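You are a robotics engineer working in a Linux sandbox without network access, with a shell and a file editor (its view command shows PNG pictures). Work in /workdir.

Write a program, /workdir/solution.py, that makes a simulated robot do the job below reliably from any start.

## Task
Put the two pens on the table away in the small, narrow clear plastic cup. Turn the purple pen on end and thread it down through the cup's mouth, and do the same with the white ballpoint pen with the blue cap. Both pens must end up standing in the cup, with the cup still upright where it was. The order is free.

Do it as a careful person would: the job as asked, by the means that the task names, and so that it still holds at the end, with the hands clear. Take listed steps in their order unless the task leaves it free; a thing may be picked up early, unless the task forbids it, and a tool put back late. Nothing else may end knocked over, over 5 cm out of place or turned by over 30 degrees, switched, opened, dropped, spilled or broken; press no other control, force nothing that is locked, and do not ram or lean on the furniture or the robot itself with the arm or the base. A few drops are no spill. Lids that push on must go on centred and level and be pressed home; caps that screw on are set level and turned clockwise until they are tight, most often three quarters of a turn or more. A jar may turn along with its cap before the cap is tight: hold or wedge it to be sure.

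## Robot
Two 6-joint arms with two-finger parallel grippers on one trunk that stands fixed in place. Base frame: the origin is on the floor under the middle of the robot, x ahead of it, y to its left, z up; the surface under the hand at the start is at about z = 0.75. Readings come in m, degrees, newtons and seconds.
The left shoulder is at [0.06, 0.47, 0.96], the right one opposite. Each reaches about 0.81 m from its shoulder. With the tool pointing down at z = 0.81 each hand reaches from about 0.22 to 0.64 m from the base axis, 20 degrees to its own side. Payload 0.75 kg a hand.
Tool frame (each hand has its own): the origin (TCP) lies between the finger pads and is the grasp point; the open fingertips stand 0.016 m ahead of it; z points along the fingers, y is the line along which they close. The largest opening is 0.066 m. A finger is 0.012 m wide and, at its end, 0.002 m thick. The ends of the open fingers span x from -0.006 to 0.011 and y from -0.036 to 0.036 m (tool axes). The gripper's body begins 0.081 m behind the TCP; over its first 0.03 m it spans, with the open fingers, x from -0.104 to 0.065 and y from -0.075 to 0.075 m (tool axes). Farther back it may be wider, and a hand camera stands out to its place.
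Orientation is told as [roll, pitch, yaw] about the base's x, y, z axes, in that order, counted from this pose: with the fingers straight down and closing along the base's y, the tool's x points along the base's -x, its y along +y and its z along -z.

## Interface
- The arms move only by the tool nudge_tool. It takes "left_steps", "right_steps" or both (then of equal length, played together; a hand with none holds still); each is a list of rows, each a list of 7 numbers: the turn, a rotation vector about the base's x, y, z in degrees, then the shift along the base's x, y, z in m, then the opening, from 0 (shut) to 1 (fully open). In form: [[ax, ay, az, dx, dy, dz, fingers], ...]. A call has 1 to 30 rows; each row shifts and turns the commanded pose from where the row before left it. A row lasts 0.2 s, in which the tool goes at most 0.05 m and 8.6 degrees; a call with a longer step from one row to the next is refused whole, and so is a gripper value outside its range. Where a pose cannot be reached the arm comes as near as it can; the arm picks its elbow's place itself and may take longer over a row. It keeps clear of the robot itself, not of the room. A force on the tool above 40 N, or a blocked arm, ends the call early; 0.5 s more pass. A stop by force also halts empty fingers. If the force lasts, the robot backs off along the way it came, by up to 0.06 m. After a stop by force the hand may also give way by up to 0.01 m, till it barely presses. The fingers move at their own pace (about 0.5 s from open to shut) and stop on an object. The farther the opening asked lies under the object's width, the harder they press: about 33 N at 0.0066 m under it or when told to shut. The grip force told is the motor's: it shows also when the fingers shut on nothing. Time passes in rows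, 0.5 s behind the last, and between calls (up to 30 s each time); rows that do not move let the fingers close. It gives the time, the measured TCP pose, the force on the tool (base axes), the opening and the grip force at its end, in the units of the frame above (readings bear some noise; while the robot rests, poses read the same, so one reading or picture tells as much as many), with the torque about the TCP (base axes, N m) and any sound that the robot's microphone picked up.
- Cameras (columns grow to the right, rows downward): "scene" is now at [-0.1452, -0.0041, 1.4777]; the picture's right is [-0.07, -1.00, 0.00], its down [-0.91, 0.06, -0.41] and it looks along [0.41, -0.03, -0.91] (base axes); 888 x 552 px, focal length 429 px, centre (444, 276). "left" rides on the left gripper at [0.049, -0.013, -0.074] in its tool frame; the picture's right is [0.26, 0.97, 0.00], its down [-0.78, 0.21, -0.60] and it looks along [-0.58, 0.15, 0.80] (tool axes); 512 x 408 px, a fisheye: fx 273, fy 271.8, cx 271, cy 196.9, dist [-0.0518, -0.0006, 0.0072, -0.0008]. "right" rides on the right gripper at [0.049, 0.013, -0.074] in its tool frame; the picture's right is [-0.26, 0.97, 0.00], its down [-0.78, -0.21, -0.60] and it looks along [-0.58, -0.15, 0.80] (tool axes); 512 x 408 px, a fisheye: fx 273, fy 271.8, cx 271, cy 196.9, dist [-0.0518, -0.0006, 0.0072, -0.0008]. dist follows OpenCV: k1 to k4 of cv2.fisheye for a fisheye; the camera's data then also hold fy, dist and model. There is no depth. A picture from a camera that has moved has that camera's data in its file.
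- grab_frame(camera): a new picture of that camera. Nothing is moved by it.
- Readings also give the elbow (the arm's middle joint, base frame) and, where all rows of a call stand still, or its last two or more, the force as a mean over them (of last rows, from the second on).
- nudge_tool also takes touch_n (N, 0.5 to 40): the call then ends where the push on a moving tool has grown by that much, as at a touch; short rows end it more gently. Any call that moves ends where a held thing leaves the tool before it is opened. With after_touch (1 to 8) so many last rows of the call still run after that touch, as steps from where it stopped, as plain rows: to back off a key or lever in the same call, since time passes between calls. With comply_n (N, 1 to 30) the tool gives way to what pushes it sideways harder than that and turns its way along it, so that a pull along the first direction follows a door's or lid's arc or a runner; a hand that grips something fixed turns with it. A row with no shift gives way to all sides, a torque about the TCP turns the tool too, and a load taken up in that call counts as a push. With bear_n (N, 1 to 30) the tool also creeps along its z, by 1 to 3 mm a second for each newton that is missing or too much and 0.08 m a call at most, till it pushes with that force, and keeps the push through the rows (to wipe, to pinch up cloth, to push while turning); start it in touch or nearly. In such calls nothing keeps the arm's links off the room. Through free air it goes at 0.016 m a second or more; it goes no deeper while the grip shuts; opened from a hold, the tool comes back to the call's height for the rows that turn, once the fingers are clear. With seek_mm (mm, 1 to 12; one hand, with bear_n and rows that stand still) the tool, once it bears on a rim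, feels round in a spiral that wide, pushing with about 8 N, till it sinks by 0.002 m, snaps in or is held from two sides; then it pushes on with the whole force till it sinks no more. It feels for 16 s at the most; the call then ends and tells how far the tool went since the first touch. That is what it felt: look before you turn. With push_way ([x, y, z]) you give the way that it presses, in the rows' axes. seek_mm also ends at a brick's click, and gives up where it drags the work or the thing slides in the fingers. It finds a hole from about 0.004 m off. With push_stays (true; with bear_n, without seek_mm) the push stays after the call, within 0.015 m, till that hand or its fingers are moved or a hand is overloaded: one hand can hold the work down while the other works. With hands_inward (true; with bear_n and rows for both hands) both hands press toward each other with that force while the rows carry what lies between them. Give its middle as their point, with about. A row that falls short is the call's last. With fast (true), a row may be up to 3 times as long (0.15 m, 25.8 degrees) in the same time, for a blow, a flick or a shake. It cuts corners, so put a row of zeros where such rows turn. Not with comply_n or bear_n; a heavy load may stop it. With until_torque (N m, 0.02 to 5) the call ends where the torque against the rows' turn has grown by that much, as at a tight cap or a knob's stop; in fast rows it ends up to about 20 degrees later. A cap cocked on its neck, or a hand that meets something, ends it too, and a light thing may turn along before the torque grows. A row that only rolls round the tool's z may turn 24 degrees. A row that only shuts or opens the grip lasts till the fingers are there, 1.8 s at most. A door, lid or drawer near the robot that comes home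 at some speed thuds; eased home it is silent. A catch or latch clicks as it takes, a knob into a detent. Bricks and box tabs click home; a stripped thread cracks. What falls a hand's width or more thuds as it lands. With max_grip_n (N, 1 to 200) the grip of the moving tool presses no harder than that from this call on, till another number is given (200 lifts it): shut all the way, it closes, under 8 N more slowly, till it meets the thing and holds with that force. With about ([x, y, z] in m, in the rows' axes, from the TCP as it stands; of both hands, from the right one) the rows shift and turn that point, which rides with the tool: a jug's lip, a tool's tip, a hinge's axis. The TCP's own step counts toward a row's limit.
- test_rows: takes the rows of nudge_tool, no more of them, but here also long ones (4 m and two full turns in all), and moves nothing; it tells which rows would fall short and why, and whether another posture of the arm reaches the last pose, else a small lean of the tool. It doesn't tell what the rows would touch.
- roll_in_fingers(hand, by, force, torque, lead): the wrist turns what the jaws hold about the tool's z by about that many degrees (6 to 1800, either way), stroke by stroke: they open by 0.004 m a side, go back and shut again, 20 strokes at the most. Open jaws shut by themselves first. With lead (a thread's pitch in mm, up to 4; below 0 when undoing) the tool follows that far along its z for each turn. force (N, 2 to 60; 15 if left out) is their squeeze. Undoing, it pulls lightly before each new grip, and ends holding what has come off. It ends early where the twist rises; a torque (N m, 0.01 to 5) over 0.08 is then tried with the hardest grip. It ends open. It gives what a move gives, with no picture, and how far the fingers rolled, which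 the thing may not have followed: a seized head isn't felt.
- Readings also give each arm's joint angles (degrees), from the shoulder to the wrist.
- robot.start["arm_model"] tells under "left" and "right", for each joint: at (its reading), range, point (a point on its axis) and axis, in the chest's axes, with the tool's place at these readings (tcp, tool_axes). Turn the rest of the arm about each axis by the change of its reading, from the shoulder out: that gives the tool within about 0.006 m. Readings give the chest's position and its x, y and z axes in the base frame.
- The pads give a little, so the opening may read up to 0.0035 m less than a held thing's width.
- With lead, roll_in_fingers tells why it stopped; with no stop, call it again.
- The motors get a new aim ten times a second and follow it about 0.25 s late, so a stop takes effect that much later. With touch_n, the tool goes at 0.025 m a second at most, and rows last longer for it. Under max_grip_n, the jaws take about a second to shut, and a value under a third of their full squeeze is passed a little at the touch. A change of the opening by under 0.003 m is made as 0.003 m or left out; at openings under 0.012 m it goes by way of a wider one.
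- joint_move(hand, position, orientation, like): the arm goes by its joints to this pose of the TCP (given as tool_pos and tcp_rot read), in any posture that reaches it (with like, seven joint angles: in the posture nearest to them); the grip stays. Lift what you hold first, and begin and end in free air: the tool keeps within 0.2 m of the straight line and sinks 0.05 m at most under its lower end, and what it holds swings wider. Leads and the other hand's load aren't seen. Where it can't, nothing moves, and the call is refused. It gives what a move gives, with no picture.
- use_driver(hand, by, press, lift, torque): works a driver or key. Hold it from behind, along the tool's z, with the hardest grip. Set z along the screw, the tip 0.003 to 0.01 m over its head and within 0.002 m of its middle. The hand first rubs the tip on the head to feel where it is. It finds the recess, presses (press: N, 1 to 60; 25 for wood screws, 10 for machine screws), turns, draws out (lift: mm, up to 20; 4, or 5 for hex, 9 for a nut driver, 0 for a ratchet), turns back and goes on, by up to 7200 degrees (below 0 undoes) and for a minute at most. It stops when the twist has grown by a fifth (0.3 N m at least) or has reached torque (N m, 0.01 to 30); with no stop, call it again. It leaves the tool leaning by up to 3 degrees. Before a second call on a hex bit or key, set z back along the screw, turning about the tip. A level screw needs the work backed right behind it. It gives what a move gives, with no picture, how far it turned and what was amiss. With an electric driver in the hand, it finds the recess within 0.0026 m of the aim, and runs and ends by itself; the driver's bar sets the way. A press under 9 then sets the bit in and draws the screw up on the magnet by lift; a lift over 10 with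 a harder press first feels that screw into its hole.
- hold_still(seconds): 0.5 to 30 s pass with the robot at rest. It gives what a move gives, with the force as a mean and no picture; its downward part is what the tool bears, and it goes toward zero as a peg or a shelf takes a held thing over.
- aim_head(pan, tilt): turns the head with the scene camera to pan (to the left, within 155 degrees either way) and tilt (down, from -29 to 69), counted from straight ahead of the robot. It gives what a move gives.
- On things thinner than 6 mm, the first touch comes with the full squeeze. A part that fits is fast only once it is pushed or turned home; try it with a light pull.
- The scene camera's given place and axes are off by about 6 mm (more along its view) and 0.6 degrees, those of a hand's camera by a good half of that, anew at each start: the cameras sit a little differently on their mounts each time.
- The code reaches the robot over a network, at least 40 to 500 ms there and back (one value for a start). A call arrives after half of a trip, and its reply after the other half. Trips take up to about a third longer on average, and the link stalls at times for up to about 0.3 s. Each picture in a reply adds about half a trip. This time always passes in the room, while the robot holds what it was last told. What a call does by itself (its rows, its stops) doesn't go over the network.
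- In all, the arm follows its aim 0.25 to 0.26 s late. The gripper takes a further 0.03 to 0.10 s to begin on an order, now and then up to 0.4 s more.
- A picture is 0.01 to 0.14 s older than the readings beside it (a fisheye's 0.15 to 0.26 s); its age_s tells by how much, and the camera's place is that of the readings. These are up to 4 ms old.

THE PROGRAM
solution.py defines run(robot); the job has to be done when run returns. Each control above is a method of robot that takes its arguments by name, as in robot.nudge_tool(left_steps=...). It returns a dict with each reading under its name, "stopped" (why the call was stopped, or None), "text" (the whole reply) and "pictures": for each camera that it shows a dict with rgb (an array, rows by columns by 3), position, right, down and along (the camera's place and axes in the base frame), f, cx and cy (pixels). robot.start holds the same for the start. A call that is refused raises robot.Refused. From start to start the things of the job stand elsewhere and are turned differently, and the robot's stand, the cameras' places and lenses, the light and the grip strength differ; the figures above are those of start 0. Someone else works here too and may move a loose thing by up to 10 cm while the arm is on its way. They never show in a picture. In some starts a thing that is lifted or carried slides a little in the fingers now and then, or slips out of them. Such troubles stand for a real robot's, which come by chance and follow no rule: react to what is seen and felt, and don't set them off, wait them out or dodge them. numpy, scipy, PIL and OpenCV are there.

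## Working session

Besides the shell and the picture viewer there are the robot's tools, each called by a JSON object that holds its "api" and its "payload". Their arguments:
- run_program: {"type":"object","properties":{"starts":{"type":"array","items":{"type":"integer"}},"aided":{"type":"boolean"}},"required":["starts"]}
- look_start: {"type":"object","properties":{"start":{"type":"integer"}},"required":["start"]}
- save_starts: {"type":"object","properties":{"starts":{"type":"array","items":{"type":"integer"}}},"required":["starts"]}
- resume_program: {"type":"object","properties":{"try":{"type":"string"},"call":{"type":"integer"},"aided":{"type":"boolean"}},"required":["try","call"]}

Start 0 reads:
t: 0.0
left_tool_pos: [0.2955, 0.195, 1.0939]
left_tcp_rot: [0.4, 0.5, -0.1]
left_force: [0.2, -0.2, -0.6]
left_torque: [-0.03, -0.01, 0.02]
left_finger_gap: 0.066
left_gripper_force: 0.0
left_joint angles: [49.4, 1.3, 0.0, 82.0, 0.1, 97.4, 49.2]
left_elbow: [0.1028, 0.42, 1.2591]
right_tool_pos: [0.3471, -0.0689, 1.0088]
right_tcp_rot: [-0.9, 0.6, 0.1]
right_force: [0.3, -0.5, 0.0]
right_torque: [0.03, -0.04, 0.04]
right_finger_gap: 0.066
right_gripper_force: 0.0
right_joint angles: [54.4, 28.9, 0.0, 58.2, 0.0, 93.9, 54.3]
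right_elbow: [0.1752, -0.31, 1.194]
chest position: [0.0001, 0.0001, 0.9599]
chest axes: [[1.0, 0.0, 0.0], [0.0, 1.0, 0.0], [0.0, 0.0, 1.0]]
head pan, tilt: [-3.8, 65.9]
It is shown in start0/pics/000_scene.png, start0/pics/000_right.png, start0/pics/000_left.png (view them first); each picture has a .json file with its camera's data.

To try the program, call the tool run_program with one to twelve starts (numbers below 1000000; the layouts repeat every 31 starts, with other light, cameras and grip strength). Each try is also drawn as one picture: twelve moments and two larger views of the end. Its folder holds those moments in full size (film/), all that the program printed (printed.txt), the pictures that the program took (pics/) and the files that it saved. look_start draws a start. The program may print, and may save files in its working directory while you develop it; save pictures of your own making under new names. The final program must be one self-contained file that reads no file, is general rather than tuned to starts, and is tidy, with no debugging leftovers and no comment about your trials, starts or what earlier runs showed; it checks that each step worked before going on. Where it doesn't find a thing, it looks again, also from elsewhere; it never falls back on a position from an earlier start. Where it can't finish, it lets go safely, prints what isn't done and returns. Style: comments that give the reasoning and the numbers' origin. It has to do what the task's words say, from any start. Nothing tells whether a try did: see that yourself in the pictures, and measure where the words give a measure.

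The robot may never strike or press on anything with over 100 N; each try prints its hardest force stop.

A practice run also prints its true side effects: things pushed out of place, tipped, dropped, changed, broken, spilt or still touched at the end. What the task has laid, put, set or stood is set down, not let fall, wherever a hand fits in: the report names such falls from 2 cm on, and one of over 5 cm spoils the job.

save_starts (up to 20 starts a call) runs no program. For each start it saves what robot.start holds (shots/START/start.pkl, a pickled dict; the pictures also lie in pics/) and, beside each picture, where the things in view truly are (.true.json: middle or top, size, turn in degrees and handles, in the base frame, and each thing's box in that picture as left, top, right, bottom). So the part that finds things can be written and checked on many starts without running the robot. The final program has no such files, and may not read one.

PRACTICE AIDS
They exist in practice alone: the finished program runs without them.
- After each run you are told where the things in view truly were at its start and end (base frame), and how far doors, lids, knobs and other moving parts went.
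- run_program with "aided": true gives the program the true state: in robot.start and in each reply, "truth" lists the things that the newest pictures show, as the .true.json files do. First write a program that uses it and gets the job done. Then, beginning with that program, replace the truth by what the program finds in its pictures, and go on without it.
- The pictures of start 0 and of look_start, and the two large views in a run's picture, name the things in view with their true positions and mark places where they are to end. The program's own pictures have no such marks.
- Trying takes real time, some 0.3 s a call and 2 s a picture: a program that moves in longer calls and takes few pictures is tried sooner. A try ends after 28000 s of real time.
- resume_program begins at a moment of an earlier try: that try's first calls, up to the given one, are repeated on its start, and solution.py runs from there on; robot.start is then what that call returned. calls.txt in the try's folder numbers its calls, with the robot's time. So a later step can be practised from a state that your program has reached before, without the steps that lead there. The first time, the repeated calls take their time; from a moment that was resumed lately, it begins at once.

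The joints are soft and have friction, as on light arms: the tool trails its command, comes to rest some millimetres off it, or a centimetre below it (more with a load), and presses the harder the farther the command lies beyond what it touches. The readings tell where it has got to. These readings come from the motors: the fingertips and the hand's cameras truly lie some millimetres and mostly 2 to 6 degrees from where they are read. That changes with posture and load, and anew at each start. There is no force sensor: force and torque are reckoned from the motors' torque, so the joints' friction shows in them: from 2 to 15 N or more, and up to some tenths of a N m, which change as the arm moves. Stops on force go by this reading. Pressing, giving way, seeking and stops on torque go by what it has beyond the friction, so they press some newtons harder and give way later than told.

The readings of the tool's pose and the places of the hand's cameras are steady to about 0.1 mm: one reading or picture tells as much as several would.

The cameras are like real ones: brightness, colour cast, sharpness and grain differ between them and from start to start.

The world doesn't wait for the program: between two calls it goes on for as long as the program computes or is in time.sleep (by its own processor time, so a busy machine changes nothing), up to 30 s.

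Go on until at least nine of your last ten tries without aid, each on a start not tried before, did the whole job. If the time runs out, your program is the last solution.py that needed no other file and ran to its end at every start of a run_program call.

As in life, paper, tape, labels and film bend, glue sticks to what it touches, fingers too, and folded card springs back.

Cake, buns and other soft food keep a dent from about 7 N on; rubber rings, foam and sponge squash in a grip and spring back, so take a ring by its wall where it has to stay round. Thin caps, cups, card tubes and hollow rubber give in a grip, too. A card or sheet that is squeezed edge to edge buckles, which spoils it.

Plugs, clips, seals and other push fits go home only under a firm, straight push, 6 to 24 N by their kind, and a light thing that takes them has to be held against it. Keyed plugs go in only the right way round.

```bash
cd /workdir && ls -laR . | head -50 && cat start0/pics/*.json; nproc; python3 -c "import cv2, scipy, numpy; print(cv2.__version__, scipy.__version__, numpy.__version__)"; python3 --version
```

```text
.:
total 16
drwxr-xr-x  4 agent agent 4096 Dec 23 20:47 .
drwxr-xr-x 22 root  root  4096 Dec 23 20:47 ..
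drwxr-xr-x  2 agent agent 4096 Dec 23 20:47 pics
drwxr-xr-x  3 agent agent 4096 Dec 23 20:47 start0

./pics:
total 8
drwxr-xr-x 2 agent agent 4096 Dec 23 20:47 .
drwxr-xr-x 4 agent agent 4096 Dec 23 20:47 ..

./start0:
total 12
drwxr-xr-x 3 agent agent 4096 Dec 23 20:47 .
drwxr-xr-x 4 agent agent 4096 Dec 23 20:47 ..
drwxr-xr-x 2 agent agent 4096 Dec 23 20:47 pics

./start0/pics:
total 1368
drwxr-xr-x 2 agent agent   4096 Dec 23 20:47 .
drwxr-xr-x 3 agent agent   4096 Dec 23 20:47 ..
-rw-r--r-- 1 agent agent    276 Jan  1  1970 000_left.json
-rw-r--r-- 1 agent agent 335780 Jan  1  1970 000_left.png
-rw-r--r-- 1 agent agent    278 Jan  1  1970 000_right.json
-rw-r--r-- 1 agent agent 339534 Jan  1  1970 000_right.png
-rw-r--r-- 1 agent agent    201 Jan  1  1970 000_scene.json
-rw-r--r-- 1 agent agent 702946 Jan  1  1970 000_scene.png
{"position": [0.2477, 0.1818, 1.1681], "right": [-0.2532, 0.9674, 0.0091], "down": [0.7813, 0.1989, 0.5915], "along": [0.5704, 0.1568, -0.8062], "f": 273.0, "cx": 271.0, "cy": 196.9, "fy": 271.8, "dist": [-0.0518, -0.0006, 0.0072, -0.0008], "model": "fisheye", "age_s": 0.254}{"position": [0.2983, -0.0543, 1.0832], "right": [0.2548, 0.9669, -0.0169], "down": [0.7818, -0.1956, 0.5921], "along": [0.5691, -0.164, -0.8057], "f": 273.0, "cx": 271.0, "cy": 196.9, "fy": 271.8, "dist": [-0.0518, -0.0006, 0.0072, -0.0008], "model": "fisheye", "age_s": 0.243}{"position": [-0.1452, -0.0041, 1.4777], "right": [-0.0659, -0.9978, 0.0], "down": [-0.9109, 0.0602, -0.4082], "along": [0.4073, -0.0269, -0.9129], "f": 429.0, "cx": 444.0, "cy": 276.0, "age_s": 0.037}2
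4.12.0 1.16.1 2.3.5
Python 3.13.15
```

View /workdir/start0/pics/000_scene.png

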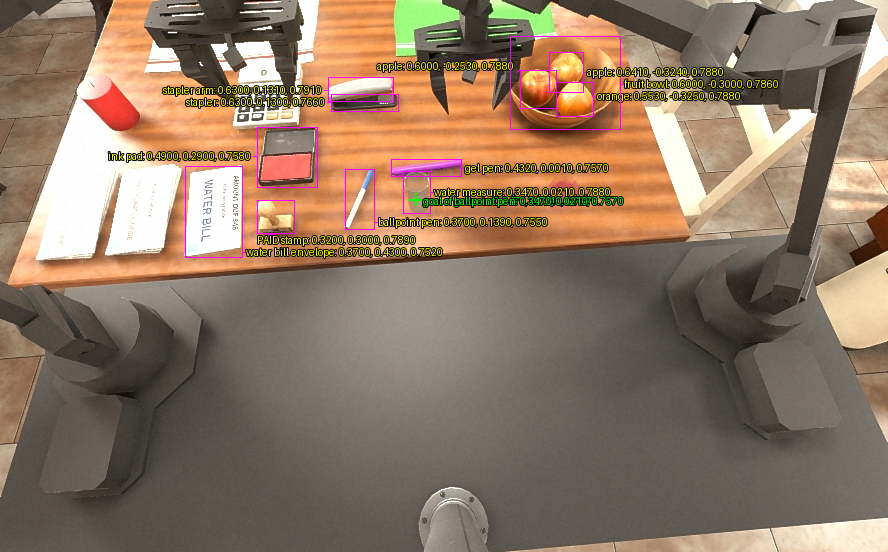

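View /workdir/start0/pics/000_right.png

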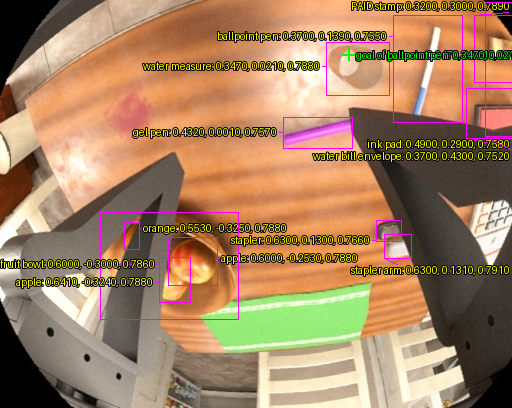

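View /workdir/start0/pics/000_left.png

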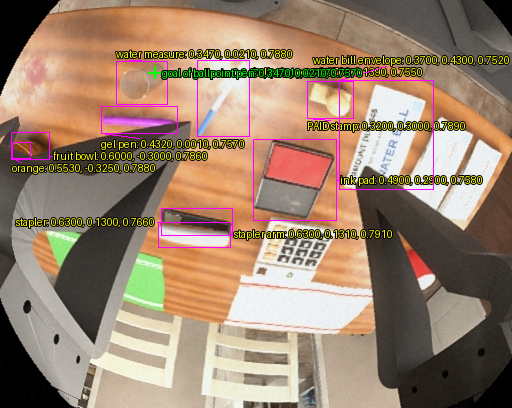

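{"api": "save_starts", "payload": {"starts": [0,1,2,3,4,5,6,7,8,9,10,11,12,13,14,15,16,17,18,19]}}

```text
shots/0: start.pkl, pics/000_scene.true.json, pics/000_right.true.json, pics/000_left.true.json
shots/1: start.pkl, pics/000_scene.true.json, pics/000_right.true.json, pics/000_left.true.json
shots/2: start.pkl, pics/000_scene.true.json, pics/000_right.true.json, pics/000_left.true.json
shots/3: start.pkl, pics/000_scene.true.json, pics/000_right.true.json, pics/000_left.true.json
shots/4: start.pkl, pics/000_scene.true.json, pics/000_right.true.json, pics/000_left.true.json
shots/5: start.pkl, pics/000_scene.true.json, pics/000_right.true.json, pics/000_left.true.json
shots/6: start.pkl, pics/000_scene.true.json, pics/000_right.true.json, pics/000_left.true.json
shots/7: start.pkl, pics/000_scene.true.json, pics/000_right.true.json, pics/000_left.true.json
shots/8: start.pkl, pics/000_scene.true.json, pics/000_right.true.json, pics/000_left.true.json
shots/9: start.pkl, pics/000_scene.true.json, pics/000_right.true.json, pics/000_left.true.json
shots/10: start.pkl, pics/000_scene.true.json, pics/000_right.true.json, pics/000_left.true.json
shots/11: start.pkl, pics/000_scene.true.json, pics/000_right.true.json, pics/000_left.true.json
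shots/12: start.pkl, pics/000_scene.true.json, pics/000_right.true.json, pics/000_left.true.json
shots/13: start.pkl, pics/000_scene.true.json, pics/000_right.true.json, pics/000_left.true.json
shots/14: start.pkl, pics/000_scene.true.json, pics/000_right.true.json, pics/000_left.true.json
shots/15: start.pkl, pics/000_scene.true.json, pics/000_right.true.json, pics/000_left.true.json
shots/16: start.pkl, pics/000_scene.true.json, pics/000_right.true.json, pics/000_left.true.json
shots/17: start.pkl, pics/000_scene.true.json, pics/000_right.true.json, pics/000_left.true.json
shots/18: start.pkl, pics/000_scene.true.json, pics/000_right.true.json, pics/000_left.true.json
shots/19: start.pkl, pics/000_scene.true.json, pics/000_right.true.json, pics/000_left.true.json
```

{"api": "save_starts", "payload": {"starts": [20,21,22,23,24,25,26,27,28,29,30,31,32,33,34,35,36,37,38,39]}}

```text
shots/20: start.pkl, pics/000_scene.true.json, pics/000_right.true.json, pics/000_left.true.json
shots/21: start.pkl, pics/000_scene.true.json, pics/000_right.true.json, pics/000_left.true.json
shots/22: start.pkl, pics/000_scene.true.json, pics/000_right.true.json, pics/000_left.true.json
shots/23: start.pkl, pics/000_scene.true.json, pics/000_right.true.json, pics/000_left.true.json
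shots/24: start.pkl, pics/000_scene.true.json, pics/000_right.true.json, pics/000_left.true.json
shots/25: start.pkl, pics/000_scene.true.json, pics/000_right.true.json, pics/000_left.true.json
shots/26: start.pkl, pics/000_scene.true.json, pics/000_right.true.json, pics/000_left.true.json
shots/27: start.pkl, pics/000_scene.true.json, pics/000_right.true.json, pics/000_left.true.json
shots/28: start.pkl, pics/000_scene.true.json, pics/000_right.true.json, pics/000_left.true.json
shots/29: start.pkl, pics/000_scene.true.json, pics/000_right.true.json, pics/000_left.true.json
shots/30: start.pkl, pics/000_scene.true.json, pics/000_right.true.json, pics/000_left.true.json
shots/31: start.pkl, pics/000_scene.true.json, pics/000_right.true.json, pics/000_left.true.json
shots/32: start.pkl, pics/000_scene.true.json, pics/000_right.true.json, pics/000_left.true.json
shots/33: start.pkl, pics/000_scene.true.json, pics/000_right.true.json, pics/000_left.true.json
shots/34: start.pkl, pics/000_scene.true.json, pics/000_right.true.json, pics/000_left.true.json
shots/35: start.pkl, pics/000_scene.true.json, pics/000_right.true.json, pics/000_left.true.json
shots/36: start.pkl, pics/000_scene.true.json, pics/000_right.true.json, pics/000_left.true.json
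shots/37: start.pkl, pics/000_scene.true.json, pics/000_right.true.json, pics/000_left.true.json
shots/38: start.pkl, pics/000_scene.true.json, pics/000_right.true.json, pics/000_left.true.json
shots/39: start.pkl, pics/000_scene.true.json, pics/000_right.true.json, pics/000_left.true.json
```

```bash
cd /workdir && ls shots/0 shots/0/pics && cat shots/0/pics/000_scene.true.json && python3 -c "
import pickle
s=pickle.load(open('shots/0/start.pkl','rb'))
for k,v in s.items():
    if k=='pictures':
        for c,p in v.items(): print(c,{a:(b if a!='rgb' else b.shape) for a,b in p.items()})
    else: print(k,':',v)
"
```

```text
shots/0:
pics
start.pkl

shots/0/pics:
000_left.json
000_left.png
000_left.true.json
000_right.json
000_right.png
000_right.true.json
000_scene.json
000_scene.png
000_scene.true.json
{"time_s": 0.0, "things": [{"name": "gel pen", "centre": [0.432, 0.001, 0.757], "size": [0.017, 0.145, 0.015], "yaw": 5.0, "tilt": 0, "foot_top_z": [0.75, 0.765], "box": [391, 159, 461, 176]}, {"name": "water measure", "centre": [0.347, 0.021, 0.788], "size": [0.048, 0.046, 0.075], "yaw": 2.0, "tilt": 0, "foot_top_z": [0.75, 0.825], "box": [403, 171, 430, 213]}, {"name": "ballpoint pen", "centre": [0.37, 0.139, 0.755], "size": [0.01, 0.145, 0.009], "yaw": -110.0, "tilt": 0, "foot_top_z": [0.75, 0.759], "box": [345, 169, 374, 229]}, {"name": "PAID stamp", "centre": [0.32, 0.3, 0.789], "size": [0.062, 0.032, 0.078], "yaw": -90.0, "tilt": 0, "foot_top_z": [0.75, 0.828], "handles": [[0.32, 0.3, 0.811]], "box": [257, 200, 294, 233]}, {"name": "apple", "centre": [0.6, -0.253, 0.788], "size": [0.075, 0.075, 0.066], "yaw": 90.0, "tilt": 0, "foot_top_z": [0.755, 0.821], "box": [520, 70, 556, 108]}, {"name": "ink pad", "centre": [0.49, 0.29, 0.758], "size": [0.11, 0.144, 0.016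], "yaw": -90.0, "tilt": 0, "foot_top_z": [0.75, 0.766], "box": [257, 127, 317, 187]}, {"name": "orange", "centre": [0.553, -0.325, 0.788], "corners": [[0.519, -0.31, 0.782], [0.532, -0.358, 0.785], [0.585, -0.343, 0.795], [0.573, -0.296, 0.783]], "top_z": 0.825, "box": [556, 82, 593, 116]}, {"name": "stapler arm", "centre": [0.63, 0.131, 0.791], "handles": [[0.63, 0.09, 0.806]], "moves": "turns", "axis": [1.0, 0.0, 0.0], "pivot": [0.63, 0.189, 0.774], "now": -0.0, "shut_open": [0.0, 9.0], "box": [328, 77, 393, 101]}, {"name": "fruit bowl", "centre": [0.6, -0.3, 0.786], "size": [0.24, 0.228, 0.071], "yaw": 90.0, "tilt": 0, "foot_top_z": [0.75, 0.821], "box": [510, 36, 620, 129]}, {"name": "water bill envelope", "centre": [0.37, 0.43, 0.752], "size": [0.105, 0.2, 0.004], "yaw": 96.0, "tilt": 0, "foot_top_z": [0.75, 0.754], "box": [185, 166, 242, 257]}, {"name": "stapler", "centre": [0.63, 0.13, 0.766], "size": [0.15, 0.038, 0.032], "yaw": 90.0, "tilt": 0, "foot_top_z": [0.75, 0.782], "box": [331, 94, 398, 111]}, {"name": "apple", "centre": [0.641, -0.324, 0.788], "size": [0.075, 0.075, 0.066], "yaw": -170.0, "tilt": 0, "foot_top_z": [0.755, 0.821], "box": [549, 52, 583, 92]}]}stopped : None
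text : t: 0.0
left_tool_pos: [0.2955, 0.195, 1.0939]
left_tcp_rot: [0.4, 0.5, -0.1]
left_force: [0.2, -0.2, -0.6]
left_torque: [-0.03, -0.01, 0.02]
left_finger_gap: 0.066
left_gripper_force: 0.0
left_joint angles: [49.4, 1.3, 0.0, 82.0, 0.1, 97.4, 49.2]
left_elbow: [0.1028, 0.42, 1.2591]
right_tool_pos: [0.3471, -0.0689, 1.0088]
right_tcp_rot: [-0.9, 0.6, 0.1]
right_force: [0.3, -0.5, 0.0]
right_torque: [0.03, -0.04, 0.04]
right_finger_gap: 0.066
right_gripper_force: 0.0
right_joint angles: [54.4, 28.9, 0.0, 58.2, 0.0, 93.9, 54.3]
right_elbow: [0.1752, -0.31, 1.194]
chest position: [0.0001, 0.0001, 0.9599]
chest axes: [[1.0, 0.0, 0.0], [0.0, 1.0, 0.0], [0.0, 0.0, 1.0]]
head pan, tilt: [-3.8, 65.9]
t : 0.0
left_tool_pos : [0.2955, 0.195, 1.0939]
left_tcp_rot : [0.4, 0.5, -0.1]
left_force : [0.2, -0.2, -0.6]
left_torque : [-0.03, -0.01, 0.02]
left_finger_gap : 0.066
left_gripper_force : 0.0
left_joint angles : [49.4, 1.3, 0.0, 82.0, 0.1, 97.4, 49.2]
left_elbow : [0.1028, 0.42, 1.2591]
right_tool_pos : [0.3471, -0.0689, 1.0088]
right_tcp_rot : [-0.9, 0.6, 0.1]
right_force : [0.3, -0.5, 0.0]
right_torque : [0.03, -0.04, 0.04]
right_finger_gap : 0.066
right_gripper_force : 0.0
right_joint angles : [54.4, 28.9, 0.0, 58.2, 0.0, 93.9, 54.3]
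right_elbow : [0.1752, -0.31, 1.194]
chest position : [0.0001, 0.0001, 0.9599]
chest axes : [[1.0, 0.0, 0.0], [0.0, 1.0, 0.0], [0.0, 0.0, 1.0]]
head pan, tilt : [-3.8, 65.9]
scene {'position': array([-0.1452, -0.0041,  1.4777]), 'right': array([-0.0659, -0.9978,  0.    ]), 'down': array([-0.9109,  0.0602, -0.4082]), 'along': array([ 0.4073, -0.0269, -0.9129]), 'f': 429.0, 'cx': 444.0, 'cy': 276.0, 'age_s': 0.037, 'rgb': (552, 888, 3)}
right {'position': array([ 0.2983, -0.0543,  1.0832]), 'right': array([ 0.2548,  0.9669, -0.0169]), 'down': array([ 0.7818, -0.1956,  0.5921]), 'along': array([ 0.5691, -0.164 , -0.8057]), 'f': 273.0, 'cx': 271.0, 'cy': 196.9, 'fy': 271.8, 'dist': array([-0.0518, -0.0006,  0.0072, -0.0008]), 'model': 'fisheye', 'age_s': 0.243, 'rgb': (408, 512, 3)}
left {'position': array([0.2477, 0.1818, 1.1681]), 'right': array([-0.2532,  0.9674,  0.0091]), 'down': array([0.7813, 0.1989, 0.5915]), 'along': array([ 0.5704,  0.1568, -0.8062]), 'f': 273.0, 'cx': 271.0, 'cy': 196.9, 'fy': 271.8, 'dist': array([-0.0518, -0.0006,  0.0072, -0.0008]), 'model': 'fisheye', 'age_s': 0.254, 'rgb': (408, 512, 3)}
arm_model : {'left': {'at': [49.38, 1.31, 0.0, 81.97, 0.13, 97.36, 49.22], 'range': [[-175.0, 175.0], [-104.0, 70.0], [0.0, 0.0], [2.0, 178.0], [-175.0, 175.0], [-105.0, 126.0], [-175.0, 175.0]], 'point': [[0.06, 0.47, -0.0481], [0.06, 0.47, 0.0], [0.06, 0.47, 0.0], [0.1032, 0.4196, 0.2986], [0.2325, 0.2689, 0.322], [0.2972, 0.1935, 0.3337], [0.2963, 0.1942, 0.2289]], 'axis': [[0.0, 0.0, -1.0], [0.759, 0.6511, 0.0], [0.0, 0.0, 0.0], [0.759, 0.6511, 0.0], [-0.6466, 0.7538, -0.117], [0.7592, 0.6509, -0.0023], [0.009, -0.007, 0.9999]], 'slides': [False, False, False, False, False, False, False], 'tcp': [0.2955, 0.1949, 0.1339], 'tool_axes': [[-1.0, 0.0023, 0.0082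], [0.0023, 1.0, 0.007], [-0.0082, 0.007, -0.9999]]}, 'right': {'at': [54.42, 28.93, 0.0, 58.24, -0.02, 93.9, 54.29], 'range': [[-175.0, 175.0], [-104.0, 70.0], [0.0, 0.0], [2.0, 178.0], [-175.0, 175.0], [-105.0, 126.0], [-175.0, 175.0]], 'point': [[0.06, -0.47, -0.048], [0.06, -0.47, 0.0], [0.06, -0.47, 0.0], [0.1747, -0.3096, 0.2338], [0.291, -0.1471, 0.2437], [0.3491, -0.0659, 0.2486], [0.348, -0.0675, 0.1439]], 'axis': [[0.0, 0.0, 1.0], [-0.8133, 0.5818, 0.0], [0.0, 0.0, 0.0], [-0.8133, 0.5818, 0.0], [0.5811, 0.8123, 0.0494], [-0.8133, 0.5818, -0.0003], [-0.0105, -0.0153, -0.9998]], 'slides': [False, False, False, False, False, False, False], 'tcp': [0.347, -0.0689, 0.0489], 'tool_axes': [[-1.0, -0.0015, 0.0098], [-0.0017, 0.9999, -0.0152], [-0.0097, -0.0153, -0.9998]]}}
```

```bash
cd /workdir && python3 -c "
import pickle,json
for i in range(40):
    s=pickle.load(open(f'shots/{i}/start.pkl','rb'))
    T={}
    for c in ['scene','left','right']:
        for t in json.load(open(f'shots/{i}/pics/000_{c}.true.json'))['things']: T.setdefault(t['name'],t)
    o=[]
    for n in ['gel pen','ballpoint pen','water measure']:
        t=T.get(n)
        o.append('%s %s yaw %s'%(t['centre'],t.get('size'),t.get('yaw')) if t else None)
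    print(i,*o,sep=' | ')
for i in range(40):
    s=pickle.load(open(f'shots/{i}/start.pkl','rb'))
    print(i,s['left_tool_pos'],s['right_tool_pos'],s['head pan, tilt'],s['pictures']['scene']['position'],s['pictures']['scene']['f'],s['pictures']['left']['f'],s['chest position'],s['arm_model']['left']['point'][1])
"
python3 -c "
from PIL import Image
for k in range(4):
    W=Image.new('RGB',(888*2,340*5))
    for j in range(10):
        i=k*10+j
        W.paste(Image.open(f'/workdir/shots/{i}/pics/000_scene.png').crop((0,0,888,340)),((j%2)*888,(j//2)*340))
    W.save(f'/workdir/pics/m{k}.png')
"
```

```text
0 | [0.432, 0.001, 0.757] [0.017, 0.145, 0.015] yaw 5.0 | [0.37, 0.139, 0.755] [0.01, 0.145, 0.009] yaw -110.0 | [0.347, 0.021, 0.788] [0.048, 0.046, 0.075] yaw 2.0
1 | [0.331, -0.114, 0.757] [0.017, 0.145, 0.015] yaw 80.0 | [0.454, 0.113, 0.755] [0.01, 0.145, 0.009] yaw -90.0 | [0.523, 0.035, 0.788] [0.048, 0.046, 0.075] yaw -129.0
2 | [0.446, -0.136, 0.757] [0.017, 0.145, 0.015] yaw 123.0 | [0.42, 0.094, 0.755] [0.01, 0.145, 0.009] yaw -81.0 | [0.364, -0.009, 0.788] [0.048, 0.046, 0.075] yaw 138.0
3 | [0.397, -0.237, 0.757] [0.017, 0.145, 0.015] yaw 134.0 | [0.452, 0.141, 0.755] [0.01, 0.145, 0.009] yaw 118.0 | [0.503, -0.042, 0.788] [0.048, 0.046, 0.075] yaw 169.0
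4 | [0.355, -0.13, 0.757] [0.017, 0.145, 0.015] yaw 59.0 | [0.562, 0.193, 0.755] [0.01, 0.145, 0.009] yaw 170.0 | [0.488, -0.009, 0.788] [0.048, 0.046, 0.075] yaw -175.0
5 | [0.475, -0.003, 0.757] [0.017, 0.145, 0.015] yaw 153.0 | [0.404, 0.211, 0.755] [0.01, 0.145, 0.009] yaw -98.0 | [0.569, 0.004, 0.788] [0.048, 0.046, 0.075] yaw -7.0
6 | [0.479, -0.088, 0.757] [0.017, 0.145, 0.015] yaw -78.0 | [0.35, 0.033, 0.755] [0.01, 0.145, 0.009] yaw 51.0 | [0.591, 0.002, 0.788] [0.048, 0.046, 0.075] yaw -32.0
7 | [0.372, 0.01, 0.757] [0.017, 0.145, 0.015] yaw -178.0 | [0.375, 0.183, 0.755] [0.01, 0.145, 0.009] yaw -160.0 | [0.536, -0.024, 0.788] [0.048, 0.046, 0.075] yaw -18.0
8 | [0.454, -0.129, 0.757] [0.017, 0.145, 0.015] yaw 104.0 | [0.396, -0.002, 0.755] [0.01, 0.145, 0.009] yaw -67.0 | [0.336, 0.103, 0.788] [0.048, 0.046, 0.075] yaw -78.0
9 | [0.559, -0.208, 0.757] [0.017, 0.145, 0.015] yaw 40.0 | [0.426, 0.24, 0.755] [0.01, 0.145, 0.009] yaw 51.0 | [0.579, 0.028, 0.788] [0.048, 0.046, 0.075] yaw 176.0
10 | [0.495, -0.08, 0.757] [0.017, 0.145, 0.015] yaw 70.0 | [0.473, 0.133, 0.755] [0.01, 0.145, 0.009] yaw -108.0 | [0.487, 0.016, 0.788] [0.048, 0.046, 0.075] yaw 146.0
11 | [0.376, -0.292, 0.757] [0.017, 0.145, 0.015] yaw -72.0 | [0.461, 0.071, 0.755] [0.01, 0.145, 0.009] yaw 94.0 | [0.556, -0.024, 0.788] [0.048, 0.046, 0.075] yaw -150.0
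12 | [0.499, -0.14, 0.757] [0.017, 0.145, 0.015] yaw -98.0 | [0.474, 0.176, 0.755] [0.01, 0.145, 0.009] yaw 90.0 | [0.451, 0.111, 0.788] [0.048, 0.046, 0.075] yaw 73.0
13 | [0.348, -0.048, 0.757] [0.017, 0.145, 0.015] yaw -157.0 | [0.45, 0.129, 0.755] [0.01, 0.145, 0.009] yaw -76.0 | [0.532, -0.05, 0.788] [0.048, 0.046, 0.075] yaw 48.0
14 | [0.318, -0.077, 0.757] [0.017, 0.145, 0.015] yaw 26.0 | [0.331, 0.15, 0.755] [0.01, 0.145, 0.009] yaw 79.0 | [0.447, -0.078, 0.788] [0.048, 0.046, 0.075] yaw 34.0
15 | [0.415, -0.146, 0.757] [0.017, 0.145, 0.015] yaw -140.0 | [0.399, 0.09, 0.755] [0.01, 0.145, 0.009] yaw 84.0 | [0.569, -0.033, 0.788] [0.048, 0.046, 0.075] yaw 57.0
16 | [0.361, -0.077, 0.757] [0.017, 0.145, 0.015] yaw -53.0 | [0.357, 0.165, 0.755] [0.01, 0.145, 0.009] yaw 114.0 | [0.585, 0.049, 0.788] [0.048, 0.046, 0.075] yaw -44.0
17 | [0.388, -0.233, 0.757] [0.017, 0.145, 0.015] yaw -119.0 | [0.323, 0.033, 0.755] [0.01, 0.145, 0.009] yaw 85.0 | [0.411, 0.112, 0.788] [0.048, 0.046, 0.075] yaw -170.0
18 | [0.392, -0.211, 0.757] [0.017, 0.145, 0.015] yaw 66.0 | [0.408, 0.012, 0.755] [0.01, 0.145, 0.009] yaw 19.0 | [0.497, -0.019, 0.788] [0.048, 0.046, 0.075] yaw 23.0
19 | [0.339, -0.15, 0.757] [0.017, 0.145, 0.015] yaw 115.0 | [0.34, 0.146, 0.755] [0.01, 0.145, 0.009] yaw -36.0 | [0.391, 0.02, 0.788] [0.048, 0.046, 0.075] yaw 106.0
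20 | [0.523, -0.089, 0.757] [0.017, 0.145, 0.015] yaw -94.0 | [0.531, 0.204, 0.755] [0.01, 0.145, 0.009] yaw 150.0 | [0.489, 0.012, 0.788] [0.048, 0.046, 0.075] yaw 24.0
21 | [0.344, -0.147, 0.757] [0.017, 0.145, 0.015] yaw 127.0 | [0.352, 0.037, 0.755] [0.01, 0.145, 0.009] yaw -6.0 | [0.544, 0.076, 0.788] [0.048, 0.046, 0.075] yaw -54.0
22 | [0.41, -0.17, 0.757] [0.017, 0.145, 0.015] yaw -141.0 | [0.41, 0.063, 0.755] [0.01, 0.145, 0.009] yaw 22.0 | [0.607, -0.112, 0.788] [0.048, 0.046, 0.075] yaw 23.0
23 | [0.526, -0.178, 0.757] [0.017, 0.145, 0.015] yaw -82.0 | [0.479, 0.004, 0.755] [0.01, 0.145, 0.009] yaw -4.0 | [0.369, -0.115, 0.788] [0.048, 0.046, 0.075] yaw 167.0
24 | [0.512, -0.08, 0.757] [0.017, 0.145, 0.015] yaw 73.0 | [0.476, 0.079, 0.755] [0.01, 0.145, 0.009] yaw 60.0 | [0.364, -0.075, 0.788] [0.048, 0.046, 0.075] yaw -110.0
25 | [0.321, -0.073, 0.757] [0.017, 0.145, 0.015] yaw 27.0 | [0.397, 0.134, 0.755] [0.01, 0.145, 0.009] yaw -126.0 | [0.524, 0.113, 0.788] [0.048, 0.046, 0.075] yaw 146.0
26 | [0.417, -0.123, 0.757] [0.017, 0.145, 0.015] yaw -25.0 | [0.324, 0.166, 0.755] [0.01, 0.145, 0.009] yaw 27.0 | [0.372, -0.005, 0.788] [0.048, 0.046, 0.075] yaw 100.0
27 | [0.332, -0.24, 0.757] [0.017, 0.145, 0.015] yaw -45.0 | [0.496, 0.124, 0.755] [0.01, 0.145, 0.009] yaw -83.0 | [0.611, 0.005, 0.788] [0.048, 0.046, 0.075] yaw -168.0
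28 | [0.37, -0.052, 0.757] [0.017, 0.145, 0.015] yaw 29.0 | [0.338, 0.174, 0.755] [0.01, 0.145, 0.009] yaw -132.0 | [0.521, 0.091, 0.788] [0.048, 0.046, 0.075] yaw 111.0
29 | [0.415, -0.258, 0.757] [0.017, 0.145, 0.015] yaw -67.0 | [0.344, 0.112, 0.755] [0.01, 0.145, 0.009] yaw -63.0 | [0.597, 0.052, 0.788] [0.048, 0.046, 0.075] yaw 13.0
30 | [0.34, -0.261, 0.757] [0.017, 0.145, 0.015] yaw -143.0 | [0.485, 0.129, 0.755] [0.01, 0.145, 0.009] yaw -117.0 | [0.354, -0.081, 0.788] [0.048, 0.046, 0.075] yaw -14.0
31 | [0.432, 0.001, 0.757] [0.017, 0.145, 0.015] yaw 5.0 | [0.37, 0.139, 0.755] [0.01, 0.145, 0.009] yaw -110.0 | [0.347, 0.021, 0.788] [0.048, 0.046, 0.075] yaw 2.0
32 | [0.331, -0.114, 0.757] [0.017, 0.145, 0.015] yaw 80.0 | [0.454, 0.113, 0.755] [0.01, 0.145, 0.009] yaw -90.0 | [0.523, 0.035, 0.788] [0.048, 0.046, 0.075] yaw -129.0
33 | [0.446, -0.136, 0.757] [0.017, 0.145, 0.015] yaw 123.0 | [0.42, 0.094, 0.755] [0.01, 0.145, 0.009] yaw -81.0 | [0.364, -0.009, 0.788] [0.048, 0.046, 0.075] yaw 138.0
34 | [0.397, -0.237, 0.757] [0.017, 0.145, 0.015] yaw 134.0 | [0.452, 0.141, 0.755] [0.01, 0.145, 0.009] yaw 118.0 | [0.503, -0.042, 0.788] [0.048, 0.046, 0.075] yaw 169.0
35 | [0.355, -0.13, 0.757] [0.017, 0.145, 0.015] yaw 59.0 | [0.562, 0.193, 0.755] [0.01, 0.145, 0.009] yaw 170.0 | [0.488, -0.009, 0.788] [0.048, 0.046, 0.075] yaw -175.0
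36 | [0.475, -0.003, 0.757] [0.017, 0.145, 0.015] yaw 153.0 | [0.404, 0.211, 0.755] [0.01, 0.145, 0.009] yaw -98.0 | [0.569, 0.004, 0.788] [0.048, 0.046, 0.075] yaw -7.0
37 | [0.479, -0.088, 0.757] [0.017, 0.145, 0.015] yaw -78.0 | [0.35, 0.033, 0.755] [0.01, 0.145, 0.009] yaw 51.0 | [0.591, 0.002, 0.788] [0.048, 0.046, 0.075] yaw -32.0
38 | [0.372, 0.01, 0.757] [0.017, 0.145, 0.015] yaw -178.0 | [0.375, 0.183, 0.755] [0.01, 0.145, 0.009] yaw -160.0 | [0.536, -0.024, 0.788] [0.048, 0.046, 0.075] yaw -18.0
39 | [0.454, -0.129, 0.757] [0.017, 0.145, 0.015] yaw 104.0 | [0.396, -0.002, 0.755] [0.01, 0.145, 0.009] yaw -67.0 | [0.336, 0.103, 0.788] [0.048, 0.046, 0.075] yaw -78.0
0 [0.2955, 0.195, 1.0939] [0.3471, -0.0689, 1.0088] [-3.8, 65.9] [-0.1452 -0.0041  1.4777] 429.0 273.0 [0.0001, 0.0001, 0.9599] [0.06, 0.47, 0.0]
1 [0.332, 0.1235, 1.0104] [0.3269, -0.1358, 1.0468] [-22.7, 43.4] [-0.1269 -0.0335  1.5072] 337.0 273.0 [0.0002, -0.0001, 0.96] [0.06, 0.47, 0.0]
2 [0.3283, 0.1328, 1.0455] [0.314, -0.1642, 1.0561] [19.7, 61.6] [-0.1435  0.0228  1.4825] 383.8 273.0 [-0.0, 0.0001, 0.9599] [0.06, 0.47, 0.0]
3 [0.2839, 0.0606, 1.0707] [0.2998, -0.1881, 1.1195] [-21.9, 51.2] [-0.1332 -0.0298  1.496 ] 435.5 273.0 [-0.0002, -0.0002, 0.96] [0.06, 0.47, 0.0]
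4 [0.3261, 0.1387, 1.0107] [0.3229, -0.1445, 1.0527] [10.6, 64.3] [-0.1439  0.0118  1.4795] 336.4 273.0 [0.0001, -0.0, 0.9601] [0.06, 0.47, 0.0]
5 [0.3763, 0.1827, 1.011] [0.2846, -0.0553, 1.0567] [-1.4, 40.8] [-0.1181 -0.0023  1.5113] 404.3 273.0 [0.0001, -0.0001, 0.96] [0.06, 0.47, 0.0]
6 [0.2801, 0.0768, 1.0788] [0.3204, -0.1508, 1.0409] [-24.2, 53.5] [-0.1367 -0.0317  1.4928] 364.8 273.0 [0.0001, 0.0, 0.96] [0.06, 0.47, 0.0]
7 [0.343, 0.2398, 1.0859] [0.2782, -0.0815, 1.0505] [30.4, 55.3] [-0.1422  0.038   1.4904] 334.8 273.0 [-0.0, -0.0001, 0.9599] [0.06, 0.47, 0.0]
8 [0.3308, 0.1252, 1.0111] [0.3248, -0.1406, 1.0114] [12.0, 46.2] [-0.1245  0.0175  1.5031] 416.0 273.0 [0.0, 0.0001, 0.96] [0.06, 0.47, 0.0]
9 [0.3219, 0.1466, 1.011] [0.3349, -0.7063, 0.997] [-5.0, 48.8] [-0.1254 -0.0071  1.4993] 421.6 273.0 [0.0, 0.0001, 0.9599] [0.06, 0.47, 0.0]
10 [0.3318, 0.124, 1.0327] [0.321, -0.1495, 1.0573] [-16.3, 48.0] [-0.1276 -0.0232  1.5005] 456.8 273.0 [0.0001, 0.0001, 0.9601] [0.06, 0.47, 0.0]
11 [0.2809, 0.0715, 1.0829] [0.4068, -0.2808, 1.0553] [10.4, 49.6] [-0.1272  0.0146  1.4982] 360.5 273.0 [0.0001, -0.0002, 0.9601] [0.06, 0.47, 0.0]
12 [0.2629, 0.1235, 1.0763] [0.3275, -0.1346, 1.0111] [-0.8, 54.9] [-1.3150e-01 -1.0000e-03  1.4909e+00] 350.1 273.0 [0.0002, 0.0, 0.9601] [0.06, 0.47, 0.0]
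13 [0.3137, 0.1658, 1.0922] [0.3245, -0.1424, 1.0116] [1.6, 45.2] [-0.1217  0.0024  1.5046] 339.4 273.0 [0.0001, 0.0001, 0.9601] [0.06, 0.47, 0.0]
14 [0.3732, 0.1883, 1.0111] [0.3103, -0.171, 1.0663] [-14.9, 56.3] [-0.1355 -0.0189  1.4891] 441.3 273.0 [-0.0002, -0.0, 0.9599] [0.06, 0.47, 0.0]
15 [0.3313, 0.1257, 1.0428] [0.3082, -0.1751, 1.1125] [3.7, 52.4] [-0.1289  0.005   1.4943] 344.0 273.0 [0.0001, 0.0002, 0.96] [0.06, 0.47, 0.0]
16 [0.3165, 0.1599, 1.0945] [0.3435, -0.0862, 1.0104] [19.4, 44.0] [-0.1256  0.0286  1.5064] 348.9 273.0 [-0.0001, 0.0001, 0.96] [0.06, 0.47, 0.0]
17 [0.3258, 0.1396, 1.011] [0.3775, -0.1789, 1.011] [3.6, 63.8] [-0.1423  0.004   1.48  ] 443.3 273.0 [-0.0002, 0.0001, 0.9603] [0.06, 0.47, 0.0]
18 [0.2836, 0.0618, 1.0457] [0.3099, -0.1714, 1.085] [3.1, 56.0] [-0.1328  0.004   1.4895] 458.2 273.0 [-0.0001, 0.0001, 0.9601] [0.06, 0.47, 0.0]
19 [0.3226, 0.1461, 1.0112] [0.3293, -0.1305, 1.0114] [17.7, 55.4] [-0.1355  0.0227  1.4903] 350.9 273.0 [0.0001, 0.0, 0.9601] [0.06, 0.47, 0.0]
20 [0.3268, 0.1366, 1.0104] [0.3435, -0.0854, 1.0095] [16.8, 53.6] [-0.1333  0.0223  1.4927] 379.6 273.0 [-0.0, 0.0001, 0.96] [0.06, 0.47, 0.0]
21 [0.3181, 0.1568, 1.049] [0.3755, -0.1844, 1.0114] [-21.3, 49.8] [-0.1316 -0.0294  1.4979] 394.7 273.0 [-0.0, 0.0001, 0.9601] [0.06, 0.47, 0.0]
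22 [0.3484, 0.0641, 1.0096] [0.297, -0.1926, 1.1156] [-13.8, 56.4] [-0.1352 -0.0176  1.489 ] 397.3 273.0 [-0.0001, -0.0003, 0.96] [0.06, 0.47, 0.0]
23 [0.2877, 0.0356, 1.0425] [0.3023, -0.1845, 1.1174] [6.4, 58.8] [-0.1365  0.0079  1.4859] 422.2 273.0 [-0.0001, 0.0001, 0.9599] [0.06, 0.47, 0.0]
24 [0.2738, 0.0972, 1.085] [0.3287, -0.1322, 1.012] [-3.3, 42.8] [-0.1198 -0.005   1.5083] 351.6 273.0 [0.0001, -0.0001, 0.9599] [0.06, 0.47, 0.0]
25 [0.3608, 0.2118, 1.0119] [0.2745, -0.0944, 1.0605] [-20.3, 47.3] [-0.1288 -0.029   1.5016] 411.2 273.0 [-0.0002, 0.0002, 0.96] [0.06, 0.47, 0.0]
26 [0.3173, 0.1582, 1.0785] [0.3396, -0.0996, 1.0382] [-5.1, 51.0] [-0.1276 -0.0072  1.4963] 356.1 273.0 [-0.0001, -0.0001, 0.96] [0.06, 0.47, 0.0]
27 [0.328, 0.1327, 1.0375] [0.3179, -0.1571, 1.0822] [-16.7, 57.4] [-0.137 -0.021  1.487] 377.3 273.0 [0.0, 0.0002, 0.9601] [0.06, 0.47, 0.0]
28 [0.3339, 0.2522, 1.0991] [0.3447, -0.0808, 1.0104] [15.7, 51.4] [-0.1307  0.0215  1.4956] 397.5 273.0 [-0.0001, -0.0001, 0.9599] [0.06, 0.47, 0.0]
29 [0.2778, 0.0839, 1.0793] [0.3289, -0.1318, 1.0109] [-22.3, 61.1] [-0.1439 -0.0259  1.4832] 412.3 273.0 [-0.0, -0.0, 0.96] [0.06, 0.47, 0.0]
30 [0.277, 0.0881, 1.0576] [0.3543, -0.2225, 1.0684] [3.0, 58.8] [-0.1361  0.0037  1.486 ] 428.5 273.0 [-0.0002, -0.0, 0.96] [0.06, 0.47, 0.0]
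31 [0.3054, 0.1792, 1.0667] [0.2835, -0.0608, 1.0509] [14.9, 61.4] [-0.1415  0.0175  1.4827] 394.8 273.0 [0.0001, -0.0, 0.9601] [0.06, 0.47, 0.0]
32 [0.3334, 0.1209, 1.0107] [0.3148, -0.1629, 1.0377] [7.2, 61.9] [-0.1403  0.0084  1.4822] 369.5 273.0 [0.0001, -0.0001, 0.9602] [0.06, 0.47, 0.0]
33 [0.3283, 0.1321, 1.0108] [0.3115, -0.1688, 1.0905] [18.7, 59.8] [-0.1408  0.0224  1.4848] 418.2 273.0 [0.0, 0.0, 0.96] [0.06, 0.47, 0.0]
34 [0.3453, 0.0769, 1.0101] [0.3758, -0.2548, 1.0461] [-18.4, 48.6] [-0.1291 -0.0259  1.4996] 329.8 273.0 [0.0, 0.0001, 0.9599] [0.06, 0.47, 0.0]
35 [0.3086, 0.1743, 1.0903] [0.3285, -0.131, 1.0112] [4.8, 54.2] [-0.1274  0.0067  1.487 ] 400.1 273.0 [-0.0001, -0.0, 0.9601] [0.06, 0.47, 0.0]
36 [0.31, 0.1708, 1.0863] [0.3345, -0.1176, 1.0104] [31.9, 55.8] [-0.1436  0.0393  1.4898] 336.2 273.0 [0.0, -0.0001, 0.9599] [0.06, 0.47, 0.0]
37 [0.3394, 0.1012, 1.0314] [0.2662, -0.1147, 1.0729] [-6.7, 53.8] [-0.1307 -0.009   1.4925] 456.8 273.0 [0.0, 0.0001, 0.96] [0.06, 0.47, 0.0]
38 [0.338, 0.2474, 1.1056] [0.2742, -0.0944, 1.0803] [-3.4, 51.9] [-0.1283 -0.0046  1.495 ] 439.7 273.0 [0.0, -0.0001, 0.96] [0.06, 0.47, 0.0]
39 [0.3353, 0.113, 1.0111] [0.2735, -0.0961, 1.0756] [-18.7, 49.0] [-0.1296 -0.0262  1.499 ] 346.2 273.0 [-0.0002, 0.0, 0.9601] [0.06, 0.47, 0.0]
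```

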